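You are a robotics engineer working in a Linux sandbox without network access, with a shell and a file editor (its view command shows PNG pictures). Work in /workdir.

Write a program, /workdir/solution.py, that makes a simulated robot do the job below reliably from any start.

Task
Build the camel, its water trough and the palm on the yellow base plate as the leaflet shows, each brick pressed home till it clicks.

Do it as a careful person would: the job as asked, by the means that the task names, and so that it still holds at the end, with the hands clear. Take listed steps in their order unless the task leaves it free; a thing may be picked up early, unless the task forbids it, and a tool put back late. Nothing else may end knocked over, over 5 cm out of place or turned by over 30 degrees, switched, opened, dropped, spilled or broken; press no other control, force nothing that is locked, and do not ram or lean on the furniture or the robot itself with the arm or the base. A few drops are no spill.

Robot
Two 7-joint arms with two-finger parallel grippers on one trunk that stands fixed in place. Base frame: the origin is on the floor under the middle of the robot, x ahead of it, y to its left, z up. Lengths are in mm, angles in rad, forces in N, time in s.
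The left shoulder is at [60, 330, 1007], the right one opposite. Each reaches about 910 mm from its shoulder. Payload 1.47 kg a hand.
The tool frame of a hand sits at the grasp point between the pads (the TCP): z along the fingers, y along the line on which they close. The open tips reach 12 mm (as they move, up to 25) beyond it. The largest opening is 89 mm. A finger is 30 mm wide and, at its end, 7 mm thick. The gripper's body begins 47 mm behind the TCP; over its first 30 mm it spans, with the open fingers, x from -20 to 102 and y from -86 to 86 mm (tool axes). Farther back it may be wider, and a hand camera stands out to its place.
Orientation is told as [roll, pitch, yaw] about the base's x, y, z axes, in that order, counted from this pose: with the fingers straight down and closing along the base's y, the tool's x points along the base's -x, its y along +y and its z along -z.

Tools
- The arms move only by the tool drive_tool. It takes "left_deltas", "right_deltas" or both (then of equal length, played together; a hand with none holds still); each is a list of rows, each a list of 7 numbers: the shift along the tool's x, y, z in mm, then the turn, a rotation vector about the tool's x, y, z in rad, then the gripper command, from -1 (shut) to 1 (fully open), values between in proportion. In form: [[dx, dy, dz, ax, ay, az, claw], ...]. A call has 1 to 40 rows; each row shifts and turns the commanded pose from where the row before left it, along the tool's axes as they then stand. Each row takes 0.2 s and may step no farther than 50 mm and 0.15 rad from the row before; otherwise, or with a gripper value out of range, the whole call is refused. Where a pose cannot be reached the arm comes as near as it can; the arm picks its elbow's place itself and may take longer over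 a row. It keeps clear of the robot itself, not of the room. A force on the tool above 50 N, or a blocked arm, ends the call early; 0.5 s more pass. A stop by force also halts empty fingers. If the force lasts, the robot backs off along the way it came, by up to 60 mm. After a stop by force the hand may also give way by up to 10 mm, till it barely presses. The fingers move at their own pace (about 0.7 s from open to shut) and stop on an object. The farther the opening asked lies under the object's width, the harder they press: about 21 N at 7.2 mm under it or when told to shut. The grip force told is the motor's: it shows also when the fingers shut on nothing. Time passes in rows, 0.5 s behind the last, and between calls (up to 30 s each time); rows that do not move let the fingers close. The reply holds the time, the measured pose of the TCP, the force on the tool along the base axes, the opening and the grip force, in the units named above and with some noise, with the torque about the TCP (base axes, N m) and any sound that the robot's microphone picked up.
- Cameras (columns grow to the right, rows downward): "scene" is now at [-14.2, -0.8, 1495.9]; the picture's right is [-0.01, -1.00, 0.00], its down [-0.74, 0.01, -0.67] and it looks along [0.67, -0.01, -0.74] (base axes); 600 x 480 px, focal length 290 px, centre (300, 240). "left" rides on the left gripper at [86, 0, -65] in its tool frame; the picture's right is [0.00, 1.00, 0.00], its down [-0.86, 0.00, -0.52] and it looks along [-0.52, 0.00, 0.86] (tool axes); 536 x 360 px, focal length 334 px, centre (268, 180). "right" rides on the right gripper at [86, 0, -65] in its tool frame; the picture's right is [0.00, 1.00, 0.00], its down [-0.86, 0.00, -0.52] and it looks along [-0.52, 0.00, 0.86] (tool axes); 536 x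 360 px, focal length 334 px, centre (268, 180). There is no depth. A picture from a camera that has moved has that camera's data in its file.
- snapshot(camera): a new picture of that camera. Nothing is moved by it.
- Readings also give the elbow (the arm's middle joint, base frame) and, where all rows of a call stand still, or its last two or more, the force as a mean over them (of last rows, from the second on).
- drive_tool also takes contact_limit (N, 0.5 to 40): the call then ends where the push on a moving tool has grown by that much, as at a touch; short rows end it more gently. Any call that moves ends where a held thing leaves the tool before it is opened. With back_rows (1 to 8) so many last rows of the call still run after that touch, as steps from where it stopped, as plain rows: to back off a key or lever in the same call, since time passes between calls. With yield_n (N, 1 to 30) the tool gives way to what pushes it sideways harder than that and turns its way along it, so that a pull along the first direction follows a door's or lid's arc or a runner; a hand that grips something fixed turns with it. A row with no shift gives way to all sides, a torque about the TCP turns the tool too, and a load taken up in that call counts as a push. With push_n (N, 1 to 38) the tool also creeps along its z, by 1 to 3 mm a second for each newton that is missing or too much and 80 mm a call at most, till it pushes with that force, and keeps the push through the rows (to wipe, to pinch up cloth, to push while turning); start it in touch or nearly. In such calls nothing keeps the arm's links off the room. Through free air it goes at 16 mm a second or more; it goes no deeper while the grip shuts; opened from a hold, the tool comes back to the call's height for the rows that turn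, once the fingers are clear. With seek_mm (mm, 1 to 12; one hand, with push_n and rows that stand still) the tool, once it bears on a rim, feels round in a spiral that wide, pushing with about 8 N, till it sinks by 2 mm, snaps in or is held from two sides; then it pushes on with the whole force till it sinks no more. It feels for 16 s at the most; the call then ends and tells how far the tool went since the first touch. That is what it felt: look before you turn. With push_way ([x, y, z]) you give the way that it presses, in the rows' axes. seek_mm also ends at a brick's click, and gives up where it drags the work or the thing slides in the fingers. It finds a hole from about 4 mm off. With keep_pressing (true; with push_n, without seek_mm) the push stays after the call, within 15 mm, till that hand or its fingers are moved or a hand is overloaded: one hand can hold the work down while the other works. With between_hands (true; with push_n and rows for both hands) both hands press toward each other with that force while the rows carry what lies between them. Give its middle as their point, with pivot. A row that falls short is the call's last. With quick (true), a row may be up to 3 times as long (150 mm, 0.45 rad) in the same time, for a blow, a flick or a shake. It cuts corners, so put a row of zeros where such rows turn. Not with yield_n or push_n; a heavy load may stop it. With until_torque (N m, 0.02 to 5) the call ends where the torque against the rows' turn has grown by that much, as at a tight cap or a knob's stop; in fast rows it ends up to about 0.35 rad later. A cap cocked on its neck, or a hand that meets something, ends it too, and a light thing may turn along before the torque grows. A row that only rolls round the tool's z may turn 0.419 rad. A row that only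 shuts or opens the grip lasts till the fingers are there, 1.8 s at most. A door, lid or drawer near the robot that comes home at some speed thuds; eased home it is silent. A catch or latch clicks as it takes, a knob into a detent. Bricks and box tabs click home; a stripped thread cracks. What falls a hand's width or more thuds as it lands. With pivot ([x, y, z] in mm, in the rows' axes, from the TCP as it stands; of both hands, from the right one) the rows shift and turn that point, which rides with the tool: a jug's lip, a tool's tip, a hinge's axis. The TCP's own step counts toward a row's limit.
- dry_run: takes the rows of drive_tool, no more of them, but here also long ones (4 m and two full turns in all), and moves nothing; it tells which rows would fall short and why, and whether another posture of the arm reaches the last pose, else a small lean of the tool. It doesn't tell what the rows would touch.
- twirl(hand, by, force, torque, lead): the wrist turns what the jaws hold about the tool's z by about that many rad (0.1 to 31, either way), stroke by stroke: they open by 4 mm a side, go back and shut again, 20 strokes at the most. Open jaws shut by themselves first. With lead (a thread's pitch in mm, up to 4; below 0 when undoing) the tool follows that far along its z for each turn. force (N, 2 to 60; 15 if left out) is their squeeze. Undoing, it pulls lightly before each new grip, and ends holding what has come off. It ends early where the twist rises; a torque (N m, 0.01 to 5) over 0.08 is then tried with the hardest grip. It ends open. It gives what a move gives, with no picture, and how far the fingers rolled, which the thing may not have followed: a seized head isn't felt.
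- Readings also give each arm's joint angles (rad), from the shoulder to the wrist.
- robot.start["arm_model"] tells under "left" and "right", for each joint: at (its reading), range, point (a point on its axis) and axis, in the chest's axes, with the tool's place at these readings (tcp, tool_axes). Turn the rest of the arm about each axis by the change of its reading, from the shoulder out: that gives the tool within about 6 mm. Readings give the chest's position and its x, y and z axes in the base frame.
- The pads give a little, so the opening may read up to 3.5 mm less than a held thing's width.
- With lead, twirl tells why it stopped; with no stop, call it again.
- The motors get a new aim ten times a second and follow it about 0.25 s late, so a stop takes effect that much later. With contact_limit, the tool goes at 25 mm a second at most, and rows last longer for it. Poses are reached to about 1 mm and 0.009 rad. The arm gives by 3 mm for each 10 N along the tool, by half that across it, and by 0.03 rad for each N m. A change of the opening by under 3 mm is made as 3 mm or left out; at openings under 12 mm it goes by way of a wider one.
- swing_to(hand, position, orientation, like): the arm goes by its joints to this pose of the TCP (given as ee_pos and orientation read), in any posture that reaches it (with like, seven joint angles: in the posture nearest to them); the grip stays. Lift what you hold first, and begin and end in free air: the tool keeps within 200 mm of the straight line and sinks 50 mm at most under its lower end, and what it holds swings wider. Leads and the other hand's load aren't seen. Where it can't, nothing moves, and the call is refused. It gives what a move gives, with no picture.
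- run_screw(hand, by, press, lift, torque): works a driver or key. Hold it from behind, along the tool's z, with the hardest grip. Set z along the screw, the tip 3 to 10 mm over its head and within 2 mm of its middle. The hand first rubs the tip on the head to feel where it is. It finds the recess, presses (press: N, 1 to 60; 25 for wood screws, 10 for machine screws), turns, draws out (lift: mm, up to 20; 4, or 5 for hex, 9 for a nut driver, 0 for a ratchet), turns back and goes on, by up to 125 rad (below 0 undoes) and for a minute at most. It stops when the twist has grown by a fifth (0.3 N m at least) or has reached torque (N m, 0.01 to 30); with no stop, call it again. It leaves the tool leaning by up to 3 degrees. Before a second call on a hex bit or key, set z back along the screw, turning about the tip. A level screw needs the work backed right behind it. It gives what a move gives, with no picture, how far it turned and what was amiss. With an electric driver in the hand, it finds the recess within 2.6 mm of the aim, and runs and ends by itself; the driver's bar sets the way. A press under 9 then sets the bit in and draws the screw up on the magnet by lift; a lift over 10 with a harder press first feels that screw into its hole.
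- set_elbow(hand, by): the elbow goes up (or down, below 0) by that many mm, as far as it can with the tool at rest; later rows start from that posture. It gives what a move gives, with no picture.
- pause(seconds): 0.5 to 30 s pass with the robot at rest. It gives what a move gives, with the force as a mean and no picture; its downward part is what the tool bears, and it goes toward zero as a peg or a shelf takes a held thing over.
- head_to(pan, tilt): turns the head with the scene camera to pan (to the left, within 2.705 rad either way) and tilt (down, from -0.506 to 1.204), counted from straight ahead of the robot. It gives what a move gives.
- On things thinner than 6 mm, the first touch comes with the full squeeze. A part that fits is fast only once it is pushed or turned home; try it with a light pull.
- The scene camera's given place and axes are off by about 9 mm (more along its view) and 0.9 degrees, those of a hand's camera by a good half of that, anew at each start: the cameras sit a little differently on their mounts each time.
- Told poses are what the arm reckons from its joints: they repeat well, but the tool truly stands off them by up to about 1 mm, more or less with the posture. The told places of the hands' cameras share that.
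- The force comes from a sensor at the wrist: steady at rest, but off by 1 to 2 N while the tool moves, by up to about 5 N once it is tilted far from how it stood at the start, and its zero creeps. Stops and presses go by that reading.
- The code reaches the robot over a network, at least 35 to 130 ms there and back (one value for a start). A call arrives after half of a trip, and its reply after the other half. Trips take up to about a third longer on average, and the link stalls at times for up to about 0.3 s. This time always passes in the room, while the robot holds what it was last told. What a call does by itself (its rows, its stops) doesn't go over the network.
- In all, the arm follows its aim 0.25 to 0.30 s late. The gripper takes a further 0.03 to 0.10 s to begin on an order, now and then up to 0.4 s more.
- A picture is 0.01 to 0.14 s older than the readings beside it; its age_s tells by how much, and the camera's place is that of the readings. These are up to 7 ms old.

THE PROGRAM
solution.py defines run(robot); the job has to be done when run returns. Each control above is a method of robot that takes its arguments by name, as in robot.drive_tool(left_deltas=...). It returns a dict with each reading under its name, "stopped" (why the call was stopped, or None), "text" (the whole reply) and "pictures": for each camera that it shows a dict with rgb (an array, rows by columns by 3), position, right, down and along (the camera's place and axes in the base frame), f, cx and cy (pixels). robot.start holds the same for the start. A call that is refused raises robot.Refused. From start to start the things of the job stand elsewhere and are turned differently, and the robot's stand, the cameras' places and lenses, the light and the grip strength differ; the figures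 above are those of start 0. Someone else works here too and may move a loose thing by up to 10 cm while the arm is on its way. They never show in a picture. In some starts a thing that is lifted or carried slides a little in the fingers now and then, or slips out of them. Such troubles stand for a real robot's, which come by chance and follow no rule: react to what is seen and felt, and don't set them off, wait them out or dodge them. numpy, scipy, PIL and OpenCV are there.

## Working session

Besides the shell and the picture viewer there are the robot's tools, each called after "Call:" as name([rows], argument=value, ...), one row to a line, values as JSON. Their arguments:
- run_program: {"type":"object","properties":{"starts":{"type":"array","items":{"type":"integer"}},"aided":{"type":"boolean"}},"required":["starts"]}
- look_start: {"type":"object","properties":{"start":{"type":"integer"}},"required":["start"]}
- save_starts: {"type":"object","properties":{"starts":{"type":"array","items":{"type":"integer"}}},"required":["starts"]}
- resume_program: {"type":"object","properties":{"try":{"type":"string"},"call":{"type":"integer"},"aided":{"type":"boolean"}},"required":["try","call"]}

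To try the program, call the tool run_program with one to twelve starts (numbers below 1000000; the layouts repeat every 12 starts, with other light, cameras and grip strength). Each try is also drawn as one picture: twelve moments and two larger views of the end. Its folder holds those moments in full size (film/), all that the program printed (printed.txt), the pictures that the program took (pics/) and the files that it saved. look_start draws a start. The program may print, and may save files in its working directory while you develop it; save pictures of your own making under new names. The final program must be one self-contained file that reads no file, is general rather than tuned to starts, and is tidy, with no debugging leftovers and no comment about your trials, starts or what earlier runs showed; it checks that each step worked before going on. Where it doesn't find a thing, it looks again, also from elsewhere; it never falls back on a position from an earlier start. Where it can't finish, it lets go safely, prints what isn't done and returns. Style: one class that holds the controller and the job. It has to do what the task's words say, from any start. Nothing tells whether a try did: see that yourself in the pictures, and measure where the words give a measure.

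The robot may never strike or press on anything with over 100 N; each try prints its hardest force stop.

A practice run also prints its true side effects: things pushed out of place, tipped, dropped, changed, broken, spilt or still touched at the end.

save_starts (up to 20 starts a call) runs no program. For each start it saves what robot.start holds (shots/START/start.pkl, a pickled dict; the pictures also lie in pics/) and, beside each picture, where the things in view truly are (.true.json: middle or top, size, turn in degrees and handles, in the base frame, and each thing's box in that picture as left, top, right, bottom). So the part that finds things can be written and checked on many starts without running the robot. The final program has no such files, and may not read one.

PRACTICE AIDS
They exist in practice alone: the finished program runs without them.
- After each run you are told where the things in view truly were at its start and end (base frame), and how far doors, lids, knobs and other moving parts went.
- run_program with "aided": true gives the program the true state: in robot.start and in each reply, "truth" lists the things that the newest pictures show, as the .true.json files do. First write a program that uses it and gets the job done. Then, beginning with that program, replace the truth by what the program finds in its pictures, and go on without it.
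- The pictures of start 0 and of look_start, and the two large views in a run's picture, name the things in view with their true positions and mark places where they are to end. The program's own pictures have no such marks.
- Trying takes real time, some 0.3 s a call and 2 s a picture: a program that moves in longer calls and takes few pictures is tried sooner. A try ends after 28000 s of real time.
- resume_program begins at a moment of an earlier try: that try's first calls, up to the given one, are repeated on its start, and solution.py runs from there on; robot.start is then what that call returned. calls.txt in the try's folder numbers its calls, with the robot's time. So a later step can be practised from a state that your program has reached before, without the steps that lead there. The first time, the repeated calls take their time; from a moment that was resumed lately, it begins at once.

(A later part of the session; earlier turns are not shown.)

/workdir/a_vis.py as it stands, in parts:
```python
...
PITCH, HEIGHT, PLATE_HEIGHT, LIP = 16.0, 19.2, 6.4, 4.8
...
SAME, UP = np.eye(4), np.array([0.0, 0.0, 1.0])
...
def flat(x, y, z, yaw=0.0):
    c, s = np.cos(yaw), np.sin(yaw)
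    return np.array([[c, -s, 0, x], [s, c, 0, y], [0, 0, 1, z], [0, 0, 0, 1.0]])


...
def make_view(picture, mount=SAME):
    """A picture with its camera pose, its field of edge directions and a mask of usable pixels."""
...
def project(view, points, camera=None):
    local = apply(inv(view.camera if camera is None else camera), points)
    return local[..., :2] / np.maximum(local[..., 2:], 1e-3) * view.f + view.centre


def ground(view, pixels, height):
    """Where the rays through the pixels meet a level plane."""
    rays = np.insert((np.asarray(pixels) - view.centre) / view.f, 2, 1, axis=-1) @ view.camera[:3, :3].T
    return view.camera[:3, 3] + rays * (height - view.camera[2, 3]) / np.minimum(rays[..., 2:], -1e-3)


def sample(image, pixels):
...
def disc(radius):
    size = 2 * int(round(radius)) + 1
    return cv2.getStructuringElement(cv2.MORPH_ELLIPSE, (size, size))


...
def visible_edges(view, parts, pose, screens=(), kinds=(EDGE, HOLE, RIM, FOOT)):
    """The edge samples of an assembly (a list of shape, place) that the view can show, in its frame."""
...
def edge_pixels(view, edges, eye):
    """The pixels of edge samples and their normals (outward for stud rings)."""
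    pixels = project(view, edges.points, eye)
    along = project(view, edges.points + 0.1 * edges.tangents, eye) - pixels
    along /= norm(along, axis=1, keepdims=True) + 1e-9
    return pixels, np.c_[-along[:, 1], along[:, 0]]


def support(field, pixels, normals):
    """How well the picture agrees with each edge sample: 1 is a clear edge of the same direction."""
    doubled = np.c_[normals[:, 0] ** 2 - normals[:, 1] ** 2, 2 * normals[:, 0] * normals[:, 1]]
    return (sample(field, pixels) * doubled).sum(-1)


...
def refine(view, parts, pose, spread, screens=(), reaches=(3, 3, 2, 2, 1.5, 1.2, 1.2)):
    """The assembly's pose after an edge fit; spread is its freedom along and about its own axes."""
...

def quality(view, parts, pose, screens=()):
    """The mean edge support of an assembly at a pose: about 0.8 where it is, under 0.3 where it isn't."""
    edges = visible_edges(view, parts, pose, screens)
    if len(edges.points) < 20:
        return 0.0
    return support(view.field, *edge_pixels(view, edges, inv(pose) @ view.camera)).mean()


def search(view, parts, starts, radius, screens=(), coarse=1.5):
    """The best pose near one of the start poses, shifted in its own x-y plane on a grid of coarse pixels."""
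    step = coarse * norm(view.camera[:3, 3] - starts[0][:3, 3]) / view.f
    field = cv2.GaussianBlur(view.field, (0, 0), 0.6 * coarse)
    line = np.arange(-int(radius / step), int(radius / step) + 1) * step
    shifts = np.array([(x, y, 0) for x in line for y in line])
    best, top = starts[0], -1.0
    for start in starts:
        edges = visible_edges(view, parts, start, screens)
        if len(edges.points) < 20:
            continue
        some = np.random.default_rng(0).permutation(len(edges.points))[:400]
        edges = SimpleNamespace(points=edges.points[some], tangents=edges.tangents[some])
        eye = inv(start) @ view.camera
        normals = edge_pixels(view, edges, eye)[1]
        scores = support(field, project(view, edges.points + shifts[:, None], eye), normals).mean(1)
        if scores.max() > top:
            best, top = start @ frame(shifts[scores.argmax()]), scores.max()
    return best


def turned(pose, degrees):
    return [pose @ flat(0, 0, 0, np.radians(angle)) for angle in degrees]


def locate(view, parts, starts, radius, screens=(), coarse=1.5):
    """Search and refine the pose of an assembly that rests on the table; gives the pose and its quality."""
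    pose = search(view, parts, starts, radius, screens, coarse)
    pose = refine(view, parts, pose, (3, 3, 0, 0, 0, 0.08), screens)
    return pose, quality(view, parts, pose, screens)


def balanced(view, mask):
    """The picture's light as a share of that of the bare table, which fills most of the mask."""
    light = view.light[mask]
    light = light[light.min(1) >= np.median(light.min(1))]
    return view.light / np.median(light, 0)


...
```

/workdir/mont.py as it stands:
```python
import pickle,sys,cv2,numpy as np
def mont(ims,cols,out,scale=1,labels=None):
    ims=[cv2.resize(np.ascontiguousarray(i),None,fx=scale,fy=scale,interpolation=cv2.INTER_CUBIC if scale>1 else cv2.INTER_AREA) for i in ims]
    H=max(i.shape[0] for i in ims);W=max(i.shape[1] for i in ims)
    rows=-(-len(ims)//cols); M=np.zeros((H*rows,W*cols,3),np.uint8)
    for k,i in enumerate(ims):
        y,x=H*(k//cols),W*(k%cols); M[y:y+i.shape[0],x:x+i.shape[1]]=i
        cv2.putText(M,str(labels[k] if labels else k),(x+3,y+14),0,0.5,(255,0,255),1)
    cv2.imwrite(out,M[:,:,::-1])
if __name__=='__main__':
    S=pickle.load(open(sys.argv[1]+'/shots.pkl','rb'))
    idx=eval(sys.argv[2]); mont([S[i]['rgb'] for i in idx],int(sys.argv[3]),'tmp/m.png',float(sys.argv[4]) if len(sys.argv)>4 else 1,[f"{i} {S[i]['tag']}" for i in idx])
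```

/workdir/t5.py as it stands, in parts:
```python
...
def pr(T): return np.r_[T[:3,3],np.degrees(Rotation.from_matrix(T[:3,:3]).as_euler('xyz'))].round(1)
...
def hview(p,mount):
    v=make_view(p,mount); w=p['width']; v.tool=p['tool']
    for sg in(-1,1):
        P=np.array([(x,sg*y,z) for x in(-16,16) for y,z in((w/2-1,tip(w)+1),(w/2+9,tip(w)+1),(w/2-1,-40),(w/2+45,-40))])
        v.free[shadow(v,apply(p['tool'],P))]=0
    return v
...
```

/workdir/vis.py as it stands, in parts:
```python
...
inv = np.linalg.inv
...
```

View /workdir/tmp/m.png

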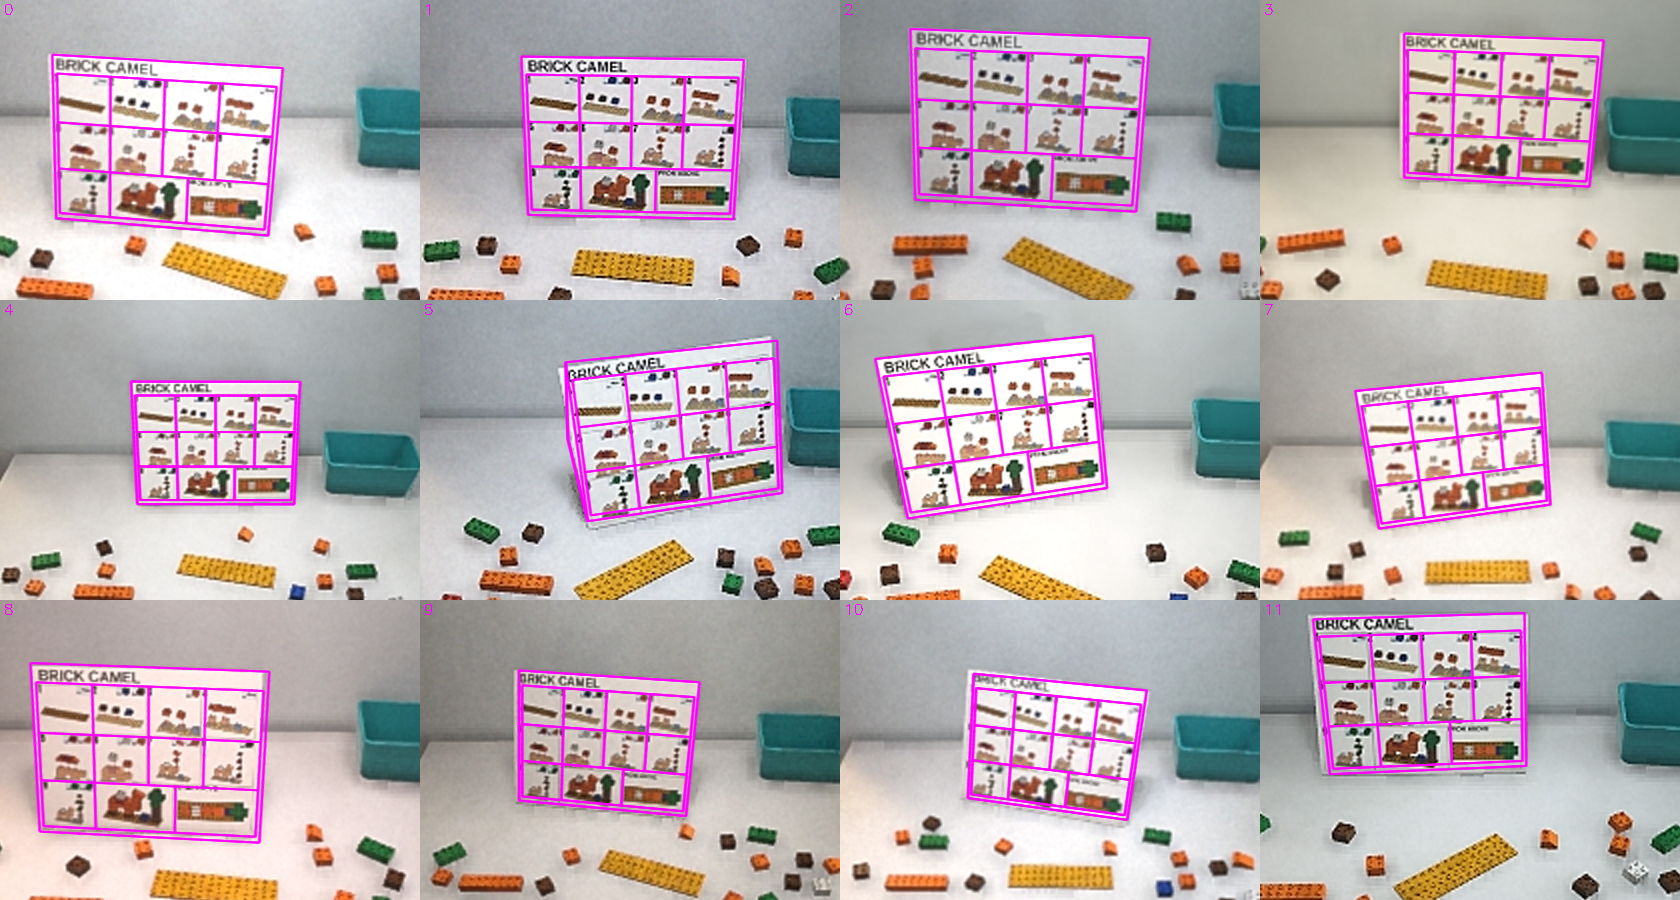

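```bash
cd /workdir && cat > t6.py <<'E'
from t5 import *
import json
pl=[('plate',SAME)]
for i in (0,1,4,6,10):
    S,M=pickle.load(open(f'runs/008_start{i}/shots.pkl','rb'))
    t=[t for t in S[0]['truth'] if 'plate' in t['name']][0]; P=flat(*t['centre'][:2],740,np.radians(t['yaw'])); print(i,pr(P))
    for k in (2,3,4,6,9,10,11,13):
        v=hview(S[k],M[S[k]['cam']]); Q,q=locate(v,pl,turned(P,[-1,0,1]),12); Q6=refine(v,pl,Q,[5,5,5,.02,.02,.02])
        print('  ',k,S[k]['cam'],S[k]['tag'],pr(Q),round(q,2),pr(Q6),round(quality(v,pl,Q6),2),S[k]['age_s'] if 'age_s' in S[k] else '')
E
python3 t6.py
```

```text
0 [ 703.  -20.  740.    0.    0. -113.]
   2 right survey [ 703.9  -21.1  740.     0.     0.  -113.2] 0.6 [ 703.7  -22.1  741.1   -0.1   -0.3 -113.2] 0.6 0.111
   3 right leaflet [ 703.2  -20.7  740.     0.     0.  -113.3] 0.64 [ 703.2  -20.7  739.9   -0.3    0.1 -113.2] 0.64 0.119
   4 right cal [ 702.9  -20.8  740.     0.     0.  -113.2] 0.82 [ 703.   -20.9  739.7   -0.1    0.2 -113.1] 0.82 0.109
   6 right cal [ 703.1  -21.   740.     0.     0.  -113.1] 0.81 [ 703.2  -21.1  740.4    0.2   -0.  -113.1] 0.82 0.135
   9 left survey [ 708.2  -14.2  740.     0.     0.  -112.7] 0.5 [ 708.8  -17.9  735.8   -0.8    0.2 -112.6] 0.6 0.134
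   10 left leaflet [ 698.4  -14.1  740.     0.     0.  -112.4] 0.6 [ 701.8  -14.8  735.5   -0.2   -0.1 -112.5] 0.68 0.129
   11 left cal [ 697.2  -16.9  740.     0.     0.  -112.5] 0.51 [ 700.   -16.   735.8   -0.2   -0.1 -112.6] 0.84 0.119
   13 left cal [ 706.6  -22.3  740.     0.     0.  -112.9] 0.73 [ 705.2  -24.2  736.7   -0.     0.  -112.6] 0.87 0.111
1 [729.  21. 740.   0.   0. -96.]
   2 right survey [729.7  19.  740.    0.    0.  -96.5] 0.58 [729.5  18.4 740.5  -0.2  -0.2 -96.5] 0.58 0.07
   3 right leaflet [729.2  19.9 740.    0.    0.  -96.4] 0.64 [729.3  19.9 739.8  -0.   -0.  -96.3] 0.65 0.073
   4 right cal [729.7  20.1 740.    0.    0.  -96.4] 0.85 [729.7  20.1 740.   -0.1   0.1 -96.4] 0.85 0.096
   6 right cal [729.8  19.9 740.    0.    0.  -96.4] 0.84 [729.9  19.8 740.3   0.1  -0.  -96.4] 0.85 0.086
   9 left survey [727.1  21.1 740.    0.    0.  -97.3] 0.52 [728.4  18.3 736.   -0.5   0.3 -97.2] 0.63 0.089
   10 left leaflet [728.8  19.2 740.    0.    0.  -96.9] 0.59 [731.7  19.1 736.7  -0.3   0.  -96.9] 0.64 0.095
   11 left cal [728.8  20.5 740.    0.    0.  -96.8] 0.57 [731.   21.2 736.6  -0.3  -0.3 -97. ] 0.83 0.069
   13 left cal [728.5  19.7 740.    0.    0.  -97.2] 0.67 [727.6  18.2 737.2   0.4   0.3 -97. ] 0.82 0.089
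4 [ 717.  -37.  740.    0.    0. -102.]
   2 right survey [ 717.1  -37.7  740.     0.     0.  -101.7] 0.63 [ 717.   -37.7  739.8   -0.2   -0.3 -101.7] 0.65 0.07
   3 right leaflet [ 717.1  -37.5  740.     0.     0.  -101.5] 0.67 [ 717.3  -37.5  739.8   -0.1   -0.2 -101.6] 0.68 0.086
   4 right cal [ 717.4  -36.8  740.     0.     0.  -101.6] 0.84 [ 717.3  -36.7  740.2   -0.2   -0.  -101.6] 0.84 0.069
   6 right cal [ 717.4  -36.7  740.     0.     0.  -101.7] 0.83 [ 717.5  -36.8  740.2    0.1   -0.  -101.6] 0.83 0.066
   9 left survey [ 721.9  -41.1  740.     0.     0.  -102. ] 0.53 [ 721.1  -34.1  745.6    0.    -0.1 -102. ] 0.61 0.072
   10 left leaflet [ 715.7  -35.8  740.     0.     0.  -102.1] 0.61 [ 712.4  -34.6  744.     0.1    0.4 -101.7] 0.69 0.072
   11 left cal [ 715.6  -37.4  740.     0.     0.  -102. ] 0.48 [ 712.6  -36.5  744.8   -0.2    0.3 -101.9] 0.85 0.064
   13 left cal [ 720.3  -37.7  740.     0.     0.  -102.1] 0.42 [ 721.6  -37.9  743.9   -0.7    1.9 -102.7] 0.64 0.077
6 [ 682.   25.  740.    0.    0. -121.]
   2 right survey [ 683.1   26.3  740.     0.     0.  -120.8] 0.5 [ 683.1   25.5  740.9    0.3   -0.2 -120.7] 0.5 0.043
   3 right leaflet [ 682.1   26.3  740.     0.     0.  -120.7] 0.64 [ 681.3   26.3  740.9   -0.9   -0.1 -120.8] 0.65 0.044
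   4 right cal [ 682.3   26.2  740.     0.     0.  -120.7] 0.82 [ 682.2   26.2  740.    -0.1    0.2 -120.7] 0.82 0.056
   6 right cal [ 682.2   26.2  740.     0.     0.  -120.7] 0.81 [ 682.3   26.1  740.1    0.     0.1 -120.7] 0.81 0.04
   9 left survey [ 679.3   29.8  740.     0.     0.  -121.5] 0.41 [ 679.9   23.2  732.6   -1.3    0.3 -120.7] 0.55 0.046
   10 left leaflet [ 682.1   23.2  740.     0.     0.  -120.8] 0.46 [ 686.7   23.9  733.5   -0.5   -0.4 -121. ] 0.62 0.056
   11 left cal [ 681.9   26.9  740.     0.     0.  -120.8] 0.27 [ 686.    25.6  731.9    0.2    0.2 -120.7] 0.81 0.048
   13 left cal [ 683.3   29.1  740.     0.     0.  -120.8] 0.29 [ 679.    25.4  731.3   -0.5   -0.  -120.8] 0.8 0.032
10 [665.  -3. 740.   0.   0. -91.]
   2 right survey [665.4  -3.3 740.    0.    0.  -91.6] 0.53 [665.4  -3.3 739.8  -0.1  -0.2 -91.6] 0.55 0.04
   3 right leaflet [664.8  -3.  740.    0.    0.  -91.6] 0.67 [664.8  -3.  739.9  -0.3  -0.  -91.6] 0.67 0.033
   4 right cal [664.7  -2.8 740.    0.    0.  -91.6] 0.82 [664.9  -2.8 739.7  -0.1   0.  -91.6] 0.82 0.033
   6 right cal [664.9  -2.7 740.    0.    0.  -91.6] 0.81 [664.9  -2.7 740.2  -0.   -0.  -91.6] 0.82 0.057
   9 left survey [671.1   3.4 740.    0.    0.  -90.8] 0.5 [671.2   2.1 738.3   0.3   0.1 -90.8] 0.53 0.036
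   10 left leaflet [660.7   2.8 740.    0.    0.  -90.8] 0.58 [662.8   2.7 736.5  -0.3   0.3 -90.6] 0.64 0.041
   11 left cal [659.6  -0.2 740.    0.    0.  -90.9] 0.59 [661.6   0.5 737.   -0.    0.3 -90.8] 0.79 0.051
   13 left cal [671.2  -1.8 740.    0.    0.  -91. ] 0.69 [670.5  -2.9 737.7  -0.1  -0.4 -90.8] 0.8 0.038
```

```bash
cd /workdir && python3 - <<'E'
s=open('a_vis.py').read()
old=s[s.index('def quality('):s.index('def search(')]
new='''def agreement(view, parts, pose, screens=()):
    """The support of all visible edge samples of an assembly at a pose."""
    edges = visible_edges(view, parts, pose, screens)
    return support(view.field, *edge_pixels(view, edges, inv(pose) @ view.camera))


def quality(view, parts, pose, screens=()):
    """The mean edge support: about 0.7 where the assembly is, under 0.3 where it isn't."""
    values = agreement(view, parts, pose, screens)
    return values.mean() if len(values) >= 20 else 0.0


'''
s=s.replace(old,new)
old=s[s.index('def balanced('):]
new='''def count_studs(view, parts, pose, screens=()):
    """Studs repeat, so a fit may be whole studs off: shift it until most edges agree."""
    for _ in range(4):
        poses = [pose @ flat(x * PITCH, y * PITCH, 0) for x, y in ((0, 0), (1, 0), (-1, 0), (0, 1), (0, -1))]
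        best = np.argmax([(agreement(view, parts, other, screens) - 0.3).sum() for other in poses])
        pose = poses[best]
        if best == 0:
            break
    return pose


def balanced(view, mask):
    """The picture's light as a share of that of the bare table, which fills most of the mask."""
    light = view.light[mask]
    return view.light / np.median(light[light.min(1) >= np.median(light.min(1))], 0)


def coloured(light):
    return (light.min(-1) < 0.72 * light.max(-1)) | (light.max(-1) < 0.1)


def hue(light):
    """For warm colours: 0 is red, 0.2 orange or brown, 0.5 yellow. Shade and glare don't change it."""
    return (light[..., 1] - light[..., 2]) / np.maximum(light[..., 0] - light[..., 2], 1e-3)


def yellow(light):
    return (light[..., 2] < 0.4 * light[..., 1]) & (light[..., 0] > light[..., 1]) & (hue(light) > 0.38)


def colour_of(light):
    """The name of the colour of a brick's pixels."""
    tinted = light[coloured(light)]
    if len(tinted) < 0.3 * len(light):
        return "white"
    chroma = np.median(tinted - tinted.min(1, keepdims=True), 0)
    if chroma.argmax():
        return ("green", "blue")[chroma.argmax() - 1]
    if hue(chroma) > 0.38:
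        return "yellow"
    if hue(chroma) < 0.08:
        return "red"
    return "orange" if np.percentile(np.ptp(tinted, axis=1), 75) > 0.3 else "brown"


def patches(view, mask, height, least):
    """The mask's connected patches of over so many square mm on a level plane, largest first.

    Each has its pixels, its area and a pose in its middle with x along its length.
    """
    count, labels = cv2.connectedComponents(mask.astype(np.uint8))
    found = []
    for label in range(1, count):
        pixels = np.argwhere(labels == label)[:, ::-1]
        if len(pixels) > 20:
            spots = ground(view, pixels, height)
            areas = norm(np.cross(ground(view, pixels + (1, 0), height) - spots,
                                  ground(view, pixels + (0, 1), height) - spots), axis=1)
            middle, size, angle = cv2.minAreaRect(spots[:, :2].astype(np.float32))
            pose = flat(*middle, height, np.radians(angle + 90 * (size[1] > size[0])))
            found.append(SimpleNamespace(mask=labels == label, area=areas.sum(), pose=pose, length=max(size)))
    return sorted((patch for patch in found if patch.area > least), key=lambda patch: -patch.area)


def grown(mask, radius):
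    return cv2.dilate(mask.astype(np.uint8), disc(radius)) > 0


def shrunk(mask, radius):
    return ~grown(~mask, radius)
'''
s=s.replace(old,new)
open('a_vis.py','w').write(s)
E
cat > t7.py <<'E'
from t5 import *
def table_from(view,near):
    x,y=np.meshgrid(np.arange(-450,150,4.)+near[0,3],np.arange(-900,900,4.)+near[1,3],indexing='ij')
    top=SimpleNamespace(light=sample(view.light,project(view,np.dstack([x,y,np.full(x.shape,near[2,3])]))))
    light=balanced(top,np.hypot(x-near[0,3],y-near[1,3])<120)
    bare=(light.min(2)>0.6*light.max(2))&(light.max(2)>0.3)
    bare=grown(shrunk(bare,2),2)
    labels=cv2.connectedComponents(bare.astype(np.uint8))[1]
    table=labels==np.bincount(labels[bare&(np.hypot(x-near[0,3],y-near[1,3])<120)]).argmax()
    front=np.c_[x[table.argmax(0),0],y[0]][table.any(0)]
    near_=abs(front[:,1]-near[1,3])<300
    fit=least_squares(lambda p:front[near_,0]-p[0]-p[1]*front[near_,1],(np.median(front[near_,0]),0),loss='cauchy',f_scale=3).x
    on=front[abs(front[:,0]-fit[0]-fit[1]*front[:,1])<25,1]
    return fit,on.min(),on.max(),(np.sqrt(np.clip(light,0,1))*255*np.where(table,1,.4)[...,None]).astype(np.uint8)
ims=[]
for i in range(12):
    S,M=pickle.load(open(f'runs/008_start{i}/shots.pkl','rb'))
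    t=[t for t in S[0]['truth'] if 'plate' in t['name']][0]; P=flat(*t['centre'][:2],740,np.radians(t['yaw']))
    v=make_view(S[0]); spots=ground(v,np.indices(v.free.shape)[::-1].transpose(1,2,0),748)
    region=(abs(spots[...,0]-750)<250)&(abs(spots[...,1])<450)
    light=balanced(v,region); ps=patches(v,grown(yellow(light)&region,1),748,3000)
    print(i,pr(P),[(pr(p.pose),round(p.area),round(p.length)) for p in ps])
    v.camera=flat(*(P-ps[0].pose)[:2,3],0)@v.camera
    f,a,b,im=table_from(v,P); print('   ',f,a,b); ims.append(im[::-1,::-1])
mont(ims,3,'tmp/m.png',1.2)
E
python3 t7.py
```

```text
0 [ 703.  -20.  740.    0.    0. -113.] [(array([707.7,  -9.3, 748. ,   0. ,   0. ,  66.4]), 14977, 223)]
    [513.   0.] -596.0 596.0
1 [729.  21. 740.   0.   0. -96.] [(array([717.2,  13.8, 748. ,   0. ,   0. ,  83. ]), 15522, 223)]
    [512.35   0.01] -599.0 597.0
2 [ 717.  -10.  740.    0.    0. -122.] [(array([699.4, -12.4, 748. ,   0. ,   0. ,  57.8]), 14611, 221)]
    [514.98   0.01] -594.0 598.0
3 [ 678.  -28.  740.    0.    0. -100.] [(array([687.8, -13.5, 748. ,   0. ,   0. ,  79.9]), 15395, 225)]
    [512.34  -0.01] -604.0 604.0
4 [ 717.  -37.  740.    0.    0. -102.] [(array([711.9, -16.5, 748. ,   0. ,   0. ,  77.6]), 15050, 222)]
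    [515.   0.] -597.0 595.0
5 [684.  22. 740.   0.   0. -55.] [(array([700.5,   8.7, 748. ,   0. ,   0. , 124.5]), 15503, 226)]
    [511.41   0.01] -602.0 598.0
6 [ 682.   25.  740.    0.    0. -121.] [(array([663. ,  34.1, 748. ,   0. ,   0. ,  59.8]), 14847, 225)]
    [516.   0.] -595.0 597.0
7 [712.  13. 740.   0.   0. -88.] [(array([708.4,   5.2, 748. ,   0. ,   0. ,  90. ]), 15042, 221)]
    [510.99   0.01] -603.0 597.0
8 [689.   1. 740.   0.   0. -97.] [(array([662.2,  10.1, 748. ,   0. ,   0. ,  82.6]), 14099, 217)]
    [519.   0.] -587.0 585.0
9 [ 688.  -26.  740.    0.    0. -111.] [(array([706.6, -23.1, 748. ,   0. ,   0. ,  69.2]), 15421, 225)]
    [509.46  -0.01] -606.0 598.0
10 [665.  -3. 740.   0.   0. -91.] [(array([693.8,  -0.6, 748. ,   0. ,   0. ,  88.1]), 15775, 228)]
    [505.5   -0.01] -615.0 609.0
11 [701.  30. 740.   0.   0. -53.] [(array([708.9,  40.3, 748. ,   0. ,   0. , 127.1]), 15956, 229)]
    [510.34  -0.01] -606.0 610.0
```

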